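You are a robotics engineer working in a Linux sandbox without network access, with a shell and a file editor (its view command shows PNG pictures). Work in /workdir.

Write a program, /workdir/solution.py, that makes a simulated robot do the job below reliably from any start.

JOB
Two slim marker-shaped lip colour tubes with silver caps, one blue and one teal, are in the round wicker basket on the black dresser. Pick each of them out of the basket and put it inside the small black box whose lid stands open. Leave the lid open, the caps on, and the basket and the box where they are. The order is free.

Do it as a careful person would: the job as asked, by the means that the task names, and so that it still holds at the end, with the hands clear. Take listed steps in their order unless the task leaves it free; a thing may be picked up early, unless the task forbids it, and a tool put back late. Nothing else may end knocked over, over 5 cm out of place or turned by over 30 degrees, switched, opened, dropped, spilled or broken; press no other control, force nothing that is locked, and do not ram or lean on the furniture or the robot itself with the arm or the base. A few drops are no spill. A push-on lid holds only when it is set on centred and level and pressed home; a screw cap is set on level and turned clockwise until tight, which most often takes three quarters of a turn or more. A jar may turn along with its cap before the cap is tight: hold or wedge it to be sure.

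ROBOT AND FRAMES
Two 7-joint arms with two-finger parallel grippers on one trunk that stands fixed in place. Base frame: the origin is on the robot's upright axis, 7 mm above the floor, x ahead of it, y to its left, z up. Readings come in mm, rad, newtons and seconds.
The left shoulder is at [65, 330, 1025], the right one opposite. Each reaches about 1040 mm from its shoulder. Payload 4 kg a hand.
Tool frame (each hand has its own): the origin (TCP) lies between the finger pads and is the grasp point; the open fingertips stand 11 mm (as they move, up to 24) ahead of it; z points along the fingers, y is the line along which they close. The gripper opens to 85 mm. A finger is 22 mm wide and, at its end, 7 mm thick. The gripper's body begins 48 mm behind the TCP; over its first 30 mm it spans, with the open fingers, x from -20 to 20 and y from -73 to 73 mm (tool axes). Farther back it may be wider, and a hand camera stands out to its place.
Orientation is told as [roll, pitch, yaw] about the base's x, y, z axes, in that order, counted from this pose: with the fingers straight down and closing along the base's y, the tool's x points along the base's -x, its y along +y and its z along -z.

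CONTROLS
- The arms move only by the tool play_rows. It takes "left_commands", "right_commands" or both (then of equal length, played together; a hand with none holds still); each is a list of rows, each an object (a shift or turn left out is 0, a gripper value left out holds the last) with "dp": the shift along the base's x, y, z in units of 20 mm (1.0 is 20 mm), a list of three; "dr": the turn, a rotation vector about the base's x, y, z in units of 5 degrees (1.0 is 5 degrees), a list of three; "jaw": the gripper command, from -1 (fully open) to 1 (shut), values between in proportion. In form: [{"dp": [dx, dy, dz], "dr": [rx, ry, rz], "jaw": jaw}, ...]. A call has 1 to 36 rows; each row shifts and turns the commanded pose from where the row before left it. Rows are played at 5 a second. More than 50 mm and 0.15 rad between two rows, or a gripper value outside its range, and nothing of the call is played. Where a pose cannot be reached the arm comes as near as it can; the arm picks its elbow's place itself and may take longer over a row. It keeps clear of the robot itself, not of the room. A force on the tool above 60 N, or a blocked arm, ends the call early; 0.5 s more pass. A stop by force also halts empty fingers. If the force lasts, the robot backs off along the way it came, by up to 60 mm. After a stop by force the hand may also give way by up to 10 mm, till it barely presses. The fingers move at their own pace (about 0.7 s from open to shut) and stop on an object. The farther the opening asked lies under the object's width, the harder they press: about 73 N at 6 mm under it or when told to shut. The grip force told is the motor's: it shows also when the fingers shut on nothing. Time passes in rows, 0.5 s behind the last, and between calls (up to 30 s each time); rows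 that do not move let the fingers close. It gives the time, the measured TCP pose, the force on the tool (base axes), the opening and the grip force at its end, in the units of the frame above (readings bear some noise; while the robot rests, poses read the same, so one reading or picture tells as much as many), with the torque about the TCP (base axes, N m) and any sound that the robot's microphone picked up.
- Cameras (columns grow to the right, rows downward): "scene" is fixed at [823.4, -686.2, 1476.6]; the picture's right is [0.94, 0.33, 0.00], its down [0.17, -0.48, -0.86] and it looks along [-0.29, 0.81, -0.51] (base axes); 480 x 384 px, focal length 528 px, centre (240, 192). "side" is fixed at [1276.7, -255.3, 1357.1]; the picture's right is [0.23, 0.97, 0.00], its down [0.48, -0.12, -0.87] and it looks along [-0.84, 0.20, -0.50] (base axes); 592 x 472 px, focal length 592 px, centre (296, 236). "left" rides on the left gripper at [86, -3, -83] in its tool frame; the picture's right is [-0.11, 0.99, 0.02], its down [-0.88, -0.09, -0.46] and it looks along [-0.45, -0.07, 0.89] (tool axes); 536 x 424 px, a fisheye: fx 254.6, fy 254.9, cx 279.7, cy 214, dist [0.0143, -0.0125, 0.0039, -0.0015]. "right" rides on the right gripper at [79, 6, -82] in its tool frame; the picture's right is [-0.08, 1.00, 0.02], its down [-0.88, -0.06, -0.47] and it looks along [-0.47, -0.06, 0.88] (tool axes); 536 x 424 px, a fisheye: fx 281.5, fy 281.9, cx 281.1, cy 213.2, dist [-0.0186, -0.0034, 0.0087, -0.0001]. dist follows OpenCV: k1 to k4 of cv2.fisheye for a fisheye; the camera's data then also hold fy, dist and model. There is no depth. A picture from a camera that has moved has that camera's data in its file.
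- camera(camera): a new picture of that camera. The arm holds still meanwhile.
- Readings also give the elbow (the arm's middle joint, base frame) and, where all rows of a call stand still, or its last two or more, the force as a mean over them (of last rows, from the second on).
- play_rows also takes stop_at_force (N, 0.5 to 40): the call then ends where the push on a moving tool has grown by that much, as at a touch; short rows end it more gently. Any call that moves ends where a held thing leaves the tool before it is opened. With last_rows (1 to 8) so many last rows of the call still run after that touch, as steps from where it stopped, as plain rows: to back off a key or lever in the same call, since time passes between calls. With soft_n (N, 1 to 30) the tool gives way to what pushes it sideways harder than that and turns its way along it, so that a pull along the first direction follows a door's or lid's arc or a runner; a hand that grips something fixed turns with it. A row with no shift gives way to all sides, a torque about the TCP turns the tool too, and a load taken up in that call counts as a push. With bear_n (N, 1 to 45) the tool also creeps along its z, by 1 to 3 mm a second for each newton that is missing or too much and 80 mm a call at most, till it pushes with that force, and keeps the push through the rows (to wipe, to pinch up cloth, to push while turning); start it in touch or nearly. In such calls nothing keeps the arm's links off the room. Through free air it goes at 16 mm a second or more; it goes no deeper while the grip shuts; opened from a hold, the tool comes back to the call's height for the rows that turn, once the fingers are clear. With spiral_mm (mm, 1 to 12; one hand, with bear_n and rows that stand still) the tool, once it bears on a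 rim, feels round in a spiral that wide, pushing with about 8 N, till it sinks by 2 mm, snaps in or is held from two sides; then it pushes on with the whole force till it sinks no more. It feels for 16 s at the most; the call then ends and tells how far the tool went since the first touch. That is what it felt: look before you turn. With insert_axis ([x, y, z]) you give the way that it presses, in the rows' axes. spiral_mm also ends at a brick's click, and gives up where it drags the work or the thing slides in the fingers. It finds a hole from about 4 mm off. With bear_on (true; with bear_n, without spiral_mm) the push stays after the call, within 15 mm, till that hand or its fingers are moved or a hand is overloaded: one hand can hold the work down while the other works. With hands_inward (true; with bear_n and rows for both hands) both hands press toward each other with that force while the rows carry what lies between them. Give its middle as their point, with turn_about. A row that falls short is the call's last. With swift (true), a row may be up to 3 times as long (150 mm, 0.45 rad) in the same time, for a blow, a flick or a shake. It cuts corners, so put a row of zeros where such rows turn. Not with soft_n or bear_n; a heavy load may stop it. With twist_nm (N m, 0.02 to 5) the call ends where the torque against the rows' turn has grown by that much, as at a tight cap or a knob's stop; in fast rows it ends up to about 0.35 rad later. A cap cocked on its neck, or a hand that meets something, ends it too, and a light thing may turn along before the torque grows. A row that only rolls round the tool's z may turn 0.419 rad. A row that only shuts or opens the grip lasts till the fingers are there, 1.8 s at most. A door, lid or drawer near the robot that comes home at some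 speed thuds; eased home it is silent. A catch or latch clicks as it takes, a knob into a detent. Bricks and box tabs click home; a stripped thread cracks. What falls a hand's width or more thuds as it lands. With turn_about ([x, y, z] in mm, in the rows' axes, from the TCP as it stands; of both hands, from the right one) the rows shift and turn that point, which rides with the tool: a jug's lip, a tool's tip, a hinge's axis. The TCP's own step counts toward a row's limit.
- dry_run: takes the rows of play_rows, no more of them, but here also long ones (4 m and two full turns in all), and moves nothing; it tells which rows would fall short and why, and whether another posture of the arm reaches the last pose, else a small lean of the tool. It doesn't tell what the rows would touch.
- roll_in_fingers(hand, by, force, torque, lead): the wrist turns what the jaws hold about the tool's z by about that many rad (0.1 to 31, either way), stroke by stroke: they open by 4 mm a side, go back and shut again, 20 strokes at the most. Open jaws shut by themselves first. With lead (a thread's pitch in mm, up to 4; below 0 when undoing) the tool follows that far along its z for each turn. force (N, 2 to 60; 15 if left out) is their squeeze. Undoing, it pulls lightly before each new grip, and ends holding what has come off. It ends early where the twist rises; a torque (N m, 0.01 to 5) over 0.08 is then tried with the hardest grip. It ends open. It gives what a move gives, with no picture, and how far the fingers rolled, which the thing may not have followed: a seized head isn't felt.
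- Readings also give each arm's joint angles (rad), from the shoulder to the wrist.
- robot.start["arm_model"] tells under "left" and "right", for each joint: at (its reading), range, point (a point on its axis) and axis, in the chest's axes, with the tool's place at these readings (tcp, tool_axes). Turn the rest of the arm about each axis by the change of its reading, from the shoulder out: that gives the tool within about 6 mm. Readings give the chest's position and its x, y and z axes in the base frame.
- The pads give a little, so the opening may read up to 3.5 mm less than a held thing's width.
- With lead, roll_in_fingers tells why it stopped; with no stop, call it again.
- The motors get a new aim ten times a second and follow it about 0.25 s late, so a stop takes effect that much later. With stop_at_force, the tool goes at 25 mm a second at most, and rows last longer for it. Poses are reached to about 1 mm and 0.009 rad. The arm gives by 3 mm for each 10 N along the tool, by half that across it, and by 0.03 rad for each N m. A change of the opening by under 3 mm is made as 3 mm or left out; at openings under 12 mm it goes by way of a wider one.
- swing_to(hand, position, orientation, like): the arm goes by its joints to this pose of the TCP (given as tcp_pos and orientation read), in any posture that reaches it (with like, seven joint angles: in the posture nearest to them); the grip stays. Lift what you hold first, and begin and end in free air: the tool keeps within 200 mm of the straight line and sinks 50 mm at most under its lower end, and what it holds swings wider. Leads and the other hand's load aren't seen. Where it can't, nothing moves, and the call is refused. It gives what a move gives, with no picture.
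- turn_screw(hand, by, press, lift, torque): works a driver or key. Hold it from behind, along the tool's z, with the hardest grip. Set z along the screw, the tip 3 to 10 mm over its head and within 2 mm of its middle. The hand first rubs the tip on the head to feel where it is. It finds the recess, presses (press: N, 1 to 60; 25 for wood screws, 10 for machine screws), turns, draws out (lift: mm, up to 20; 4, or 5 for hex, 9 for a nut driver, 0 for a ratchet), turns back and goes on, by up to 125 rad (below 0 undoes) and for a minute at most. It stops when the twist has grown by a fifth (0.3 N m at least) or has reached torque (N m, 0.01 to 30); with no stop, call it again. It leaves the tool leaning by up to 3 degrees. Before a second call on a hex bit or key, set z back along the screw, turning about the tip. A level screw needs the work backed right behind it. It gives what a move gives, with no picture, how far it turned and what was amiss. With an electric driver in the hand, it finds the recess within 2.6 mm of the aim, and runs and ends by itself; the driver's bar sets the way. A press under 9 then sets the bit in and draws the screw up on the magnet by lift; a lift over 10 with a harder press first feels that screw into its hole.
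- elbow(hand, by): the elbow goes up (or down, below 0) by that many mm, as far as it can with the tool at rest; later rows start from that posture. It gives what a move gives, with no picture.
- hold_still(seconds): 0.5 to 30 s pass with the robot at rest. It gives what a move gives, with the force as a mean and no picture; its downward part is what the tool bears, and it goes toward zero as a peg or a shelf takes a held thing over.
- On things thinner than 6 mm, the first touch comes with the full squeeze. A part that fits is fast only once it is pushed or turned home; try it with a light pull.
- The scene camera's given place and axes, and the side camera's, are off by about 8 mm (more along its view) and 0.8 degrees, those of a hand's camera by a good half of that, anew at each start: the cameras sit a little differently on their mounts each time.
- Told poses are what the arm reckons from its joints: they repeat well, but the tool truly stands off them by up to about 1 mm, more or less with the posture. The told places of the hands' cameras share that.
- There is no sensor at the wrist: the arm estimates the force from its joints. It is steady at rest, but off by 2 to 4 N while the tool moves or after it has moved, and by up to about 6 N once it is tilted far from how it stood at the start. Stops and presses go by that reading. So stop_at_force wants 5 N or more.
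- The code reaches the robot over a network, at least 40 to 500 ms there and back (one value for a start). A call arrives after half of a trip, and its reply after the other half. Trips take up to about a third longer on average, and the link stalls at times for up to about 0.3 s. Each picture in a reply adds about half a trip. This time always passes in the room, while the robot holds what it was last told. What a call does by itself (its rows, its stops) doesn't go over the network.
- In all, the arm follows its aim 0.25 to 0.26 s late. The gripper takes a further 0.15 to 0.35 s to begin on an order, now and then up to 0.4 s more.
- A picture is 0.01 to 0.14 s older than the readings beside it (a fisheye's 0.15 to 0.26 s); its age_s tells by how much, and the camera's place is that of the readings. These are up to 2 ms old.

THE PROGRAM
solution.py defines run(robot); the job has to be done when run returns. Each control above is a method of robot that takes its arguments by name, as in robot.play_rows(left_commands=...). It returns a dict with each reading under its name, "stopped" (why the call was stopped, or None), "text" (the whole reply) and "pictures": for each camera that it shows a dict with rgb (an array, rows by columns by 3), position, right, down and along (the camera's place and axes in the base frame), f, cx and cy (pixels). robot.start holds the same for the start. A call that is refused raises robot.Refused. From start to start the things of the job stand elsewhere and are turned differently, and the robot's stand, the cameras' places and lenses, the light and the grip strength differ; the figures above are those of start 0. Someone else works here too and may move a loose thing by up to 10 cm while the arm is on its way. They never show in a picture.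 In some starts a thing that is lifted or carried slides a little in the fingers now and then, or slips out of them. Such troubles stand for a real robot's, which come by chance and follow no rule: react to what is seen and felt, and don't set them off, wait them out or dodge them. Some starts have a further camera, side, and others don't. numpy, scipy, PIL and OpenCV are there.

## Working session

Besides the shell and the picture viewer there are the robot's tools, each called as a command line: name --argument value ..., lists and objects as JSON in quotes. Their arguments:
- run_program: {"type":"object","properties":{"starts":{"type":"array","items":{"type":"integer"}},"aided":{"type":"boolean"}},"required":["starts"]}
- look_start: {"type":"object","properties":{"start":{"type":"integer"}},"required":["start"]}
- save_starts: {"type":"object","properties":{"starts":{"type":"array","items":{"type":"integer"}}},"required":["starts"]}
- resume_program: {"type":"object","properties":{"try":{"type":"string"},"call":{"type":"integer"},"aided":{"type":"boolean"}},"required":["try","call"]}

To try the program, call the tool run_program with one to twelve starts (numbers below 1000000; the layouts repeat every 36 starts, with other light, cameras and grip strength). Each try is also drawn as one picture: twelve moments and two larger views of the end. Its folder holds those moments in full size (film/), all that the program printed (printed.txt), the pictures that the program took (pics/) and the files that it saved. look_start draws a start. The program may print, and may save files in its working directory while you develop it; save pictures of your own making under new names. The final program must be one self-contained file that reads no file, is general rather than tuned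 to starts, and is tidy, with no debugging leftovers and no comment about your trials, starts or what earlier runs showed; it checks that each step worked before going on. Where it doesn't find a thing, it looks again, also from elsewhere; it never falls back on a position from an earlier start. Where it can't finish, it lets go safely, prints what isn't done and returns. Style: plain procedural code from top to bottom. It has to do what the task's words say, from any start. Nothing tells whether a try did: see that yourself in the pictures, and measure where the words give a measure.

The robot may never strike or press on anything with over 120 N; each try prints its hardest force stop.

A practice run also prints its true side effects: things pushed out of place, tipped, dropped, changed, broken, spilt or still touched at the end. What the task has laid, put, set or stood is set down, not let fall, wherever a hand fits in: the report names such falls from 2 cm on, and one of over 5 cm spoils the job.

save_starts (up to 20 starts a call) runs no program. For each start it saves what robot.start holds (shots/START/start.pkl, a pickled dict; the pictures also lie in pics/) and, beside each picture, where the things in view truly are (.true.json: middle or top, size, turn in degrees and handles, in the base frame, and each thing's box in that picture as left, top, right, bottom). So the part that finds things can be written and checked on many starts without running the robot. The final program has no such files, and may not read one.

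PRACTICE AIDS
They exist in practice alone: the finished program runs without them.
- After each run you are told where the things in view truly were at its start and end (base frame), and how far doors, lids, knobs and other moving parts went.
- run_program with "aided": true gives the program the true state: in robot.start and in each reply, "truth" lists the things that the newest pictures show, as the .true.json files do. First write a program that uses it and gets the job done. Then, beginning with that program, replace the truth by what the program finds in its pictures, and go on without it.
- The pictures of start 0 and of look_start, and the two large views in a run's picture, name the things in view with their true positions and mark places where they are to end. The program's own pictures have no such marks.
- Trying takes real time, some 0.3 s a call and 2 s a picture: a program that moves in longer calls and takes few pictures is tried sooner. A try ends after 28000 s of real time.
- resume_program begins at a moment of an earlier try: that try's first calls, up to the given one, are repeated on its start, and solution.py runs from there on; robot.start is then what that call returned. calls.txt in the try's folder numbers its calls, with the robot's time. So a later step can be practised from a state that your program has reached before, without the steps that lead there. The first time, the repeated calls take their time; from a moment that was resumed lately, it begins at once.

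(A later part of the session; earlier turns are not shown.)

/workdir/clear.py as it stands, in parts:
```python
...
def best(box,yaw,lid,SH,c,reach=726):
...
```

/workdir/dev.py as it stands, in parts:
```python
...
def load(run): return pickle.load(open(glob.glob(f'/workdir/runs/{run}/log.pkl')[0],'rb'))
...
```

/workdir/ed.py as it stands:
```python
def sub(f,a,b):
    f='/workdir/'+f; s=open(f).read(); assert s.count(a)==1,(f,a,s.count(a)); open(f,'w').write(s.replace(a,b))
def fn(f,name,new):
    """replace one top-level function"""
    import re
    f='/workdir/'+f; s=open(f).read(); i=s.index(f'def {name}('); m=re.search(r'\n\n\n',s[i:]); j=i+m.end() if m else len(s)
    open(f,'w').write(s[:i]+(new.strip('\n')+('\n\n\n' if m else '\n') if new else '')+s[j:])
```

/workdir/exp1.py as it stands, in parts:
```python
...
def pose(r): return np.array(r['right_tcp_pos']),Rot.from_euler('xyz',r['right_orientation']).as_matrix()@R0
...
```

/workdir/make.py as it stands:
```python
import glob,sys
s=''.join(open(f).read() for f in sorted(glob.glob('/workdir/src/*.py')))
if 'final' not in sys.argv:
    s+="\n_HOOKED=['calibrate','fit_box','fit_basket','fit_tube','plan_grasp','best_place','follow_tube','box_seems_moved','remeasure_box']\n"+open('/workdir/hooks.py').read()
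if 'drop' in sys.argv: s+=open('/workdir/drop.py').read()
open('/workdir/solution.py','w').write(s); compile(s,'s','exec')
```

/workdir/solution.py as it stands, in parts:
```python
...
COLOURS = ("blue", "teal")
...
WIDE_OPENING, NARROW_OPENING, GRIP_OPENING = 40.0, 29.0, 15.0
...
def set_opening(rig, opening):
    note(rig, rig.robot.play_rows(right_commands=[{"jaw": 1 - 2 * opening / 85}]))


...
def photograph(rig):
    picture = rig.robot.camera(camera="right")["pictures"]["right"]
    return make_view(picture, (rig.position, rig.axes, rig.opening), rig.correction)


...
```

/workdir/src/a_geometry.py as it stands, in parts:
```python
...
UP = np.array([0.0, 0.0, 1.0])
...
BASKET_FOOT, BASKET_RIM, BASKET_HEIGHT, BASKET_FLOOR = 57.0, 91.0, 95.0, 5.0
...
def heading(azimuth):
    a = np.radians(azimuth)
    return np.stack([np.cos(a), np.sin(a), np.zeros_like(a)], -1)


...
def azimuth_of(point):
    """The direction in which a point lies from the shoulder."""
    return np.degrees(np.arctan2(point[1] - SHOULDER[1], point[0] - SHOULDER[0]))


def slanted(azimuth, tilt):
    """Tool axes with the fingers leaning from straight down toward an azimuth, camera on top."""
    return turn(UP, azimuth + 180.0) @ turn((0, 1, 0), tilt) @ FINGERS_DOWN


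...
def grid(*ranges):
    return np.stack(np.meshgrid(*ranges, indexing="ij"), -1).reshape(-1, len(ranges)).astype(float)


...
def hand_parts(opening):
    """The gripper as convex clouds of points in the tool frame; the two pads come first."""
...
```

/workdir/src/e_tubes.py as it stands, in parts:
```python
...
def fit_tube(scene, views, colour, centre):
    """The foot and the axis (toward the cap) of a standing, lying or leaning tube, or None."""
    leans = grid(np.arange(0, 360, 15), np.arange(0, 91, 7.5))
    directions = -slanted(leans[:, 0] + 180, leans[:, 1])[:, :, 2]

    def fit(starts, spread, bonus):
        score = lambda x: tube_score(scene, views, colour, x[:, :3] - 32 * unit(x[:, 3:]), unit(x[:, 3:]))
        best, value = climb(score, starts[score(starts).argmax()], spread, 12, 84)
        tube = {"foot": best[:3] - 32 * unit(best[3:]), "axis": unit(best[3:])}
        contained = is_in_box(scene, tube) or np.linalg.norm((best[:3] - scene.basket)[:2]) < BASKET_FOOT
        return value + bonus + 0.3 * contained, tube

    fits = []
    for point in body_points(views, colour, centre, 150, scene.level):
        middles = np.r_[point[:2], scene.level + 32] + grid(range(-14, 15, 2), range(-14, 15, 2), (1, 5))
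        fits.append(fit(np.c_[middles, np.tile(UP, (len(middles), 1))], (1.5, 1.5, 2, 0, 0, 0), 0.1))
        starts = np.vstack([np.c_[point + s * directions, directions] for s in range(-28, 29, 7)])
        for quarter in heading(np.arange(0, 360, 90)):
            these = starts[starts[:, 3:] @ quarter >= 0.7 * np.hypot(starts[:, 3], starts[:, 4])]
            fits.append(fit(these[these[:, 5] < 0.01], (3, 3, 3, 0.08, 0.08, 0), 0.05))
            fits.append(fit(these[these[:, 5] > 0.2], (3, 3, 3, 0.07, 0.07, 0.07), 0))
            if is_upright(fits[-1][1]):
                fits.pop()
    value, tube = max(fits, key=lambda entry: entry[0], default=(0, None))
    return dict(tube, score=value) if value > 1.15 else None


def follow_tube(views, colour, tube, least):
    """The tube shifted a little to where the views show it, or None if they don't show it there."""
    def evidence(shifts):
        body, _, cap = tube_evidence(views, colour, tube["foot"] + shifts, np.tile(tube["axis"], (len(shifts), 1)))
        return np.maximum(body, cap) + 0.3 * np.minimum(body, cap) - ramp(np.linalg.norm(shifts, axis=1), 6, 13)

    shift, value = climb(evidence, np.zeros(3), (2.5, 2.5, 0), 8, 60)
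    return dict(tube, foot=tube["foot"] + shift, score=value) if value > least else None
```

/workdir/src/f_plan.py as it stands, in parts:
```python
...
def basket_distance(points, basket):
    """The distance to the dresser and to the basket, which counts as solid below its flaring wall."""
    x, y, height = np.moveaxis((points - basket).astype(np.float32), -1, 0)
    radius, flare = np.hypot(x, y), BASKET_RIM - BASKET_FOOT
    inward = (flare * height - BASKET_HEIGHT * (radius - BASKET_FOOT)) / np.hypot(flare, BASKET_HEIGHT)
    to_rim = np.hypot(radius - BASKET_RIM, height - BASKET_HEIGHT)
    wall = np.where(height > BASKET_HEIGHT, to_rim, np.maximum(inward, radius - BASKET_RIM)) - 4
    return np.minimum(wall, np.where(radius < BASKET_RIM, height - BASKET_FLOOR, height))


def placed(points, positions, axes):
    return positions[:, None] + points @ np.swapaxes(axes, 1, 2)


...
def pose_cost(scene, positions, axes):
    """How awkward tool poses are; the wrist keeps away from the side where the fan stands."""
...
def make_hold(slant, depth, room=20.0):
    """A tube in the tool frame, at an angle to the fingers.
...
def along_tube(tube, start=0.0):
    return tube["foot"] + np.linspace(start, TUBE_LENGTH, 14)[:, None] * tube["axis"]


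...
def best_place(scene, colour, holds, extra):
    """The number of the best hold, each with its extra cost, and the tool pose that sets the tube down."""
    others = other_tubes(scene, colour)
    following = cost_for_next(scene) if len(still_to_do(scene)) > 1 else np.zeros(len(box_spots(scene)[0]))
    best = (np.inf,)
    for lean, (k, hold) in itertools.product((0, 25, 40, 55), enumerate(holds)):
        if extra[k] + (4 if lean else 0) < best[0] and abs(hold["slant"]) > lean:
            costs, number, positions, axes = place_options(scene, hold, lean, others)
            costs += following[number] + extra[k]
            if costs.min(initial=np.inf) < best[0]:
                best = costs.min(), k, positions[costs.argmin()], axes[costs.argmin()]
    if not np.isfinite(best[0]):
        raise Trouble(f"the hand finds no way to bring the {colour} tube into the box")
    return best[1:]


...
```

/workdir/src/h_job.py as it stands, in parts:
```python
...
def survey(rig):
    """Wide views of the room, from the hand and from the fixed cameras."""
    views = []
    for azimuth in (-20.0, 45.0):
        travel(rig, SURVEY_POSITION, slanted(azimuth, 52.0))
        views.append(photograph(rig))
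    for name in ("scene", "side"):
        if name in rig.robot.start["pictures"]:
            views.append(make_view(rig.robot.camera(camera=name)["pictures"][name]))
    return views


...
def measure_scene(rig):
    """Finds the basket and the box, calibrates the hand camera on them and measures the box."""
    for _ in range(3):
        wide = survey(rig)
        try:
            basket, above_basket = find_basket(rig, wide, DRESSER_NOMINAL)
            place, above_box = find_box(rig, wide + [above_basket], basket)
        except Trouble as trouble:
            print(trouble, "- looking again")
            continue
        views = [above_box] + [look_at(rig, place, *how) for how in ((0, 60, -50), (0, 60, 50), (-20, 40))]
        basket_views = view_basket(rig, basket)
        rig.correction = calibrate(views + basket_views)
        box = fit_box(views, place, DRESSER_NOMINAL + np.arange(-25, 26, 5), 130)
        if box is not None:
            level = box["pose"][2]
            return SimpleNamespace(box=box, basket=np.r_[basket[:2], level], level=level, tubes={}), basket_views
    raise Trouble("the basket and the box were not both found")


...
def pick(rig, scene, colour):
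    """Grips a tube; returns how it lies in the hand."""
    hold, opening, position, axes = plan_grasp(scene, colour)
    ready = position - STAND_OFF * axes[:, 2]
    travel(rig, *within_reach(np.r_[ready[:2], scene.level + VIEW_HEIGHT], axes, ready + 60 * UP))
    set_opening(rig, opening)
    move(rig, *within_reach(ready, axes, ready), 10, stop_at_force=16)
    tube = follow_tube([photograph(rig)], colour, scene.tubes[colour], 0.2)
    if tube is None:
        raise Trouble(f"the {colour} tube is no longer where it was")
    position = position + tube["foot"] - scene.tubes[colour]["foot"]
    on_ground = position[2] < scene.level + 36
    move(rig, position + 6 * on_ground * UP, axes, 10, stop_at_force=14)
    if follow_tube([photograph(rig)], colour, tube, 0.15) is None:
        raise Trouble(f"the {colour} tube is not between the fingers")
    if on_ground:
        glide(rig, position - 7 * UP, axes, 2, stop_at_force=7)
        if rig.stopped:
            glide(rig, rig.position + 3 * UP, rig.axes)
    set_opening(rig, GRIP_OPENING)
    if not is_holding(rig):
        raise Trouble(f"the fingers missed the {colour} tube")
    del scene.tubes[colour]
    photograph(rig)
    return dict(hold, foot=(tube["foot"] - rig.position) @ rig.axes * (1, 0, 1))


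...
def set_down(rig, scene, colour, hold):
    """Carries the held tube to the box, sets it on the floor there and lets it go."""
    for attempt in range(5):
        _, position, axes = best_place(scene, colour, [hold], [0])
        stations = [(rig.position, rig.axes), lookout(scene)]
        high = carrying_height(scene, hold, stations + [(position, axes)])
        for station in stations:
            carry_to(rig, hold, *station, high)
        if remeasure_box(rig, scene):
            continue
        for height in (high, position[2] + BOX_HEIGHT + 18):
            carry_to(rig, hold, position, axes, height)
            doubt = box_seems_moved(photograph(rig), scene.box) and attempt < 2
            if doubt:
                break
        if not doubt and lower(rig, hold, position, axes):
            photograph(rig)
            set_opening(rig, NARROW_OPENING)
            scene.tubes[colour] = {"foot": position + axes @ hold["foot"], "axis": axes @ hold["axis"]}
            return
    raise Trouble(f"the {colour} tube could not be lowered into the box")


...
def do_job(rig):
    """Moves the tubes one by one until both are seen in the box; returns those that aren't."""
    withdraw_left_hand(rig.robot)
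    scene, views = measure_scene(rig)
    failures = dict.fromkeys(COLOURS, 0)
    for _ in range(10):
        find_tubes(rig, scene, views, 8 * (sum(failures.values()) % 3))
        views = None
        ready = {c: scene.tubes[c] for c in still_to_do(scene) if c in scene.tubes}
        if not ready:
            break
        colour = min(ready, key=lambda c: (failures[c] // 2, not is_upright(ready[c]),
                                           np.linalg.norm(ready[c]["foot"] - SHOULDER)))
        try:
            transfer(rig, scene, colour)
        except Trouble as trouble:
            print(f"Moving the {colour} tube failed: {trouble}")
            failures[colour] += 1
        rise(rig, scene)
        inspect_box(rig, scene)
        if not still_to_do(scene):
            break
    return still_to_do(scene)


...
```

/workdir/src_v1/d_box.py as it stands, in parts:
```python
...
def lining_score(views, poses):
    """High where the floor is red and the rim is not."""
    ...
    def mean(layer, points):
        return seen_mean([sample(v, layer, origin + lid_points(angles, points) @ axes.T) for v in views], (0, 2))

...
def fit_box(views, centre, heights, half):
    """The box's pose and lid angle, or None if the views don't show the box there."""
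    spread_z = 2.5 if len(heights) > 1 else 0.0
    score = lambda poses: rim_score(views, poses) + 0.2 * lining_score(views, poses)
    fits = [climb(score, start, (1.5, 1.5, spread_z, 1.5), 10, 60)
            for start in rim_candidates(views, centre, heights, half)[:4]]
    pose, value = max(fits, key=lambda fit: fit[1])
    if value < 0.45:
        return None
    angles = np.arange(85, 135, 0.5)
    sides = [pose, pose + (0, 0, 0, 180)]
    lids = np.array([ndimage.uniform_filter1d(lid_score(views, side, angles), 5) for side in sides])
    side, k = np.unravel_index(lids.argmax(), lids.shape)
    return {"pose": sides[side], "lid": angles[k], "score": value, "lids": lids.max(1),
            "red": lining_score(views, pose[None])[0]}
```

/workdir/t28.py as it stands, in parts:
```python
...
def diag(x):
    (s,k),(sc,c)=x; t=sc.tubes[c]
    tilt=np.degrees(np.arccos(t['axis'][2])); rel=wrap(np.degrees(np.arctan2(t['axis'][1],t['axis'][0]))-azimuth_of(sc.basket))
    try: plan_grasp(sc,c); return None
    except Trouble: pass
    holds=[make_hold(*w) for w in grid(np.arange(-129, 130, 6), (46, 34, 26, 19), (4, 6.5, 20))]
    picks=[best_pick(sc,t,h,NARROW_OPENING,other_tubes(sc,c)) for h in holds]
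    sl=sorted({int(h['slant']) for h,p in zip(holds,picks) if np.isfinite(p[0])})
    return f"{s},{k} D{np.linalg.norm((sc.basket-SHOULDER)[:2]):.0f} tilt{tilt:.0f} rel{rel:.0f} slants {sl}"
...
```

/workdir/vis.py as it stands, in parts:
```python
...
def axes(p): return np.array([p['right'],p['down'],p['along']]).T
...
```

```bash
cd /workdir && cat > t29.py <<'E'
import dev,sys,pickle,numpy as np,multiprocessing as mp
from dev import *
F=[(0,1),(1,1),(3,1),(3,2),(3,3),(13,0),(13,2),(17,1),(17,3),(22,3),(23,0),(23,2),(25,1),(25,3),(31,1),(33,0),(33,1),(33,2)]
C=[x for x in pickle.load(open('cases.pkl','rb')) if x[0] in F]
def parts(x):
    (s,k),(sc,c)=x; t=sc.tubes[c]; best=[]
    lean = Rotation.align_vectors([t["axis"]], [UP])[0].as_matrix()
    for w in grid(np.arange(-129, 130, 6), (58,46, 34, 19), (4,)):
        h=make_hold(*w); axes=lean@slanted(np.arange(0,360,3.),h['slant']); P=t['foot']-axes@h['foot']; ok=np.isfinite(pose_cost(sc,P,axes))
        if not ok.any(): continue
        cl=placed(np.vstack(hand_parts(29)+hand_parts(18)[:2]),P[ok],axes[ok]); fl=(cl[...,2]-sc.level-BASKET_FLOOR).min(1)
        x_,y_,H=np.moveaxis(cl-sc.basket,-1,0); r=np.hypot(x_,y_); inw=(34*H-95*(r-57))/np.hypot(34,95); wall=np.where(H>95,np.hypot(r-91,H-95),np.maximum(inw,r-91)).min(1)-4
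        j=np.minimum(fl*2,wall).argmax(); best.append((min(fl[j]*2,wall[j]),fl[j],wall[j],*w[:2],np.degrees(np.arccos(-axes[ok][j][2,2]))))
    mid=along_tube(t).mean(0)-sc.basket
    return f"{s},{k} tilt{np.degrees(np.arccos(t['axis'][2])):.0f} off{mid@heading(azimuth_of(sc.basket)):.0f} floor/wall/slant/depth/handtilt {np.round(max(best)[1:],1)}"
for r in mp.Pool(2).map(parts,C,1): print(r)
E
time python3 t29.py
```

```text
0,1 tilt90 off-9 floor/wall/slant/depth/handtilt [ 3.8  0.4 81.  58.   9.9]
1,1 tilt64 off-5 floor/wall/slant/depth/handtilt [28.8 -3.4 87.  34.  29.3]
3,1 tilt90 off-11 floor/wall/slant/depth/handtilt [  3.1  -5.2 117.   19.   27.8]
3,2 tilt30 off-53 floor/wall/slant/depth/handtilt [72.   0.2  9.  19.  21.7]
3,3 tilt90 off-18 floor/wall/slant/depth/handtilt [  0.1 -10.   87.   58.   16.3]
13,0 tilt26 off-60 floor/wall/slant/depth/handtilt [70.6  1.8  3.  19.  23.4]
13,2 tilt90 off-8 floor/wall/slant/depth/handtilt [ 2.8  3.6 69.  58.  22.4]
17,1 tilt90 off-20 floor/wall/slant/depth/handtilt [ 4.2 -4.7 81.  58.   9.4]
17,3 tilt44 off-53 floor/wall/slant/depth/handtilt [ 42.4  -5.9 -45.   58.    2.4]
22,3 tilt90 off6 floor/wall/slant/depth/handtilt [ 4.2  2.  63.  58.  27.1]
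23,0 tilt35 off-46 floor/wall/slant/depth/handtilt [ 51.    5.  -21.   46.   14.2]
23,2 tilt57 off-31 floor/wall/slant/depth/handtilt [28.8 -2.  63.  58.  19. ]
25,1 tilt90 off-2 floor/wall/slant/depth/handtilt [ 3.2 -3.7 75.  46.  16.3]
25,3 tilt90 off8 floor/wall/slant/depth/handtilt [ -0.6  -1.2 105.   34.   23.3]
31,1 tilt90 off-3 floor/wall/slant/depth/handtilt [  0.8  -6.2 111.   46.   25. ]
33,0 tilt49 off15 floor/wall/slant/depth/handtilt [30.8 12.7 69.  58.  26.9]
33,1 tilt90 off-13 floor/wall/slant/depth/handtilt [  3.6   7.2 -93.   58.    5.8]
33,2 tilt90 off-5 floor/wall/slant/depth/handtilt [  4.8  10.3 -81.   58.    9. ]
real	0m1.436s
user	0m2.557s
sys	0m0.100s
```

```bash
cd /workdir && cat > /tmp/e.py <<'E'
import sys; sys.path.insert(0,'/workdir')
from ed import *
sub('src/f_plan.py','''    """The distance to the dresser and to the basket, which counts as solid below its flaring wall."""''','''    """The distance to the dresser and to the basket's flaring wall, which may be brushed at a pinch."""''')
sub('src/f_plan.py','''    return np.minimum(wall, np.where(''','''    return np.minimum(np.maximum(wall, wall / 4), np.where(''')
sub('src/f_plan.py','(46, 34, 26, 19), (4, 6.5, 20)','(58, 46, 34, 26, 19), (4, 6.5, 20)')
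sub('src/f_plan.py','(0, 25, 40, 55), enumerate','(0, 25, 40, 55, 68), enumerate')
E
python3 /tmp/e.py; time python3 t28.py
```

```text
3,3 D818 tilt90 rel-94 slants []
23,0 D801 tilt35 rel-178 slants [-75, -69, -63, -57, -51, -45, -39, -33, -27, -21, -15, -9, -3, 3, 9, 15, 21, 27, 33, 39, 45, 51, 57, 63, 69, 75]
33,1 D712 tilt90 rel-33 slants [-129, -123, -117, -111, -105, -99, -93, 93, 99, 105, 111, 117, 123, 129]
33,2 D712 tilt90 rel175 slants [-93, -87, -81, -75, -69, -63, 63, 69, 75, 81]
real	1m57.456s
user	3m35.541s
sys	0m15.404s
```

```bash
cd /workdir && cat > /tmp/e.py <<'E'
import sys; sys.path.insert(0,'/workdir')
from ed import *
sub('src/f_plan.py','''to the basket's flaring wall, which may be brushed at a pinch."""''','''to the basket, which counts as solid under its flare but may be brushed."""''')
sub('src/d_box.py','''"lid": angles[k], "score": value, "lids": lids.max(1),
            "red": lining_score(views, pose[None])[0]}''','''"lid": angles[k]}''')
sub('src/e_tubes.py','return dict(tube, score=value) if value > 1.15 else None','return tube if value > 1.15 else None')
sub('src/e_tubes.py','''+ shift, score=value) if''','''+ shift) if''')
sub('src/h_job.py','''    del scene.tubes[colour]
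    photograph(rig)
''','''    del scene.tubes[colour]
''')
sub('src/h_job.py','''            photograph(rig)
            set_opening(rig, NARROW_OPENING)''','''            set_opening(rig, NARROW_OPENING)''')
sub('src/h_job.py','''    tube = follow_tube([photograph(rig)], colour, scene.tubes[colour], 0.2)''','''    least = 0.2 - 0.08 * scene.failures[colour]
    tube = follow_tube([photograph(rig)], colour, scene.tubes[colour], least)''')
sub('src/h_job.py','''colour, tube, 0.15) is None''','''colour, tube, least - 0.05) is None''')
sub('src/h_job.py','''            return SimpleNamespace(box=box, basket=np.r_[basket[:2], level], level=level, tubes={}), basket_views''','''            return SimpleNamespace(box=box, basket=np.r_[basket[:2], level], level=level, tubes={},
                                   failures=dict.fromkeys(COLOURS, 0)), basket_views''')
sub('src/h_job.py','''    failures = dict.fromkeys(COLOURS, 0)
''','')
sub('src/h_job.py','sum(failures.values())','sum(scene.failures.values())')
sub('src/h_job.py','(failures[c] // 2','(scene.failures[c] // 2')
sub('src/h_job.py','            failures[colour] += 1','            scene.failures[colour] += 1')
E
python3 /tmp/e.py
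cat > devsrc.py <<'E'
import glob
def source(debug=True):
    s=''.join(open(f).read() for f in sorted(glob.glob('/workdir/src/*.py')))
    if debug:
        for a,b in (('"lid": angles[k]}','"lid": angles[k], "score": value, "lids": lids.max(1)}'),('return tube if value > 1.15','return dict(tube, score=value) if value > 1.15'),('+ shift) if value > least','+ shift, score=value) if value > least')):
            assert s.count(a)==1,a; s=s.replace(a,b)
    return s
E
sed -i "s|^s=''.join.*|from devsrc import source; s=source('final' not in sys.argv)|" make.py
sed -i "s|^exec(.*|import devsrc; exec(devsrc.source())|" dev.py
python3 make.py && python3 t10.py 0 3 23 33 2 && python3 -m pyflakes solution.py 2>&1 | head
```

```text
0 | sl36 d33 pick az-10 gap8 place [-24.  -0.] az6 gap15 st693 t1.7 | sl27 d33 pick az-18 gap20 place [ 24. -16.] az1 gap14 st695 t0.6
3 | sl57 d19 pick az17 gap9 place [ -0. -16.] az43 gap14 st725 t1.4 | sl51 d26 pick az-10 gap13 place [-30. -16.] az38 gap12 st702 t0.8
23 | sl60 d19 pick az16 gap8 place [  0. -22.] az43 gap10 st723 t1.5 | sl51 d26 pick az-17 gap12 place [-30. -16.] az44 gap12 st728 t0.9
33 | sl30 d19 pick az6 gap10 place [-24. -16.] az2 gap11 st728 t2.1 | sl27 d26 pick az-3 gap24 place [24. -0.] az10 gap9 st723 t1.0
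2 | sl21 d33 pick az68 gap15 place [-24.  -0.] az-12 gap14 st511 t3.0 | sl24 d33 pick az-16 gap18 place [ 24. -16.] az1 gap14 st448 t1.3
python3.13: No module named pyflakes
```

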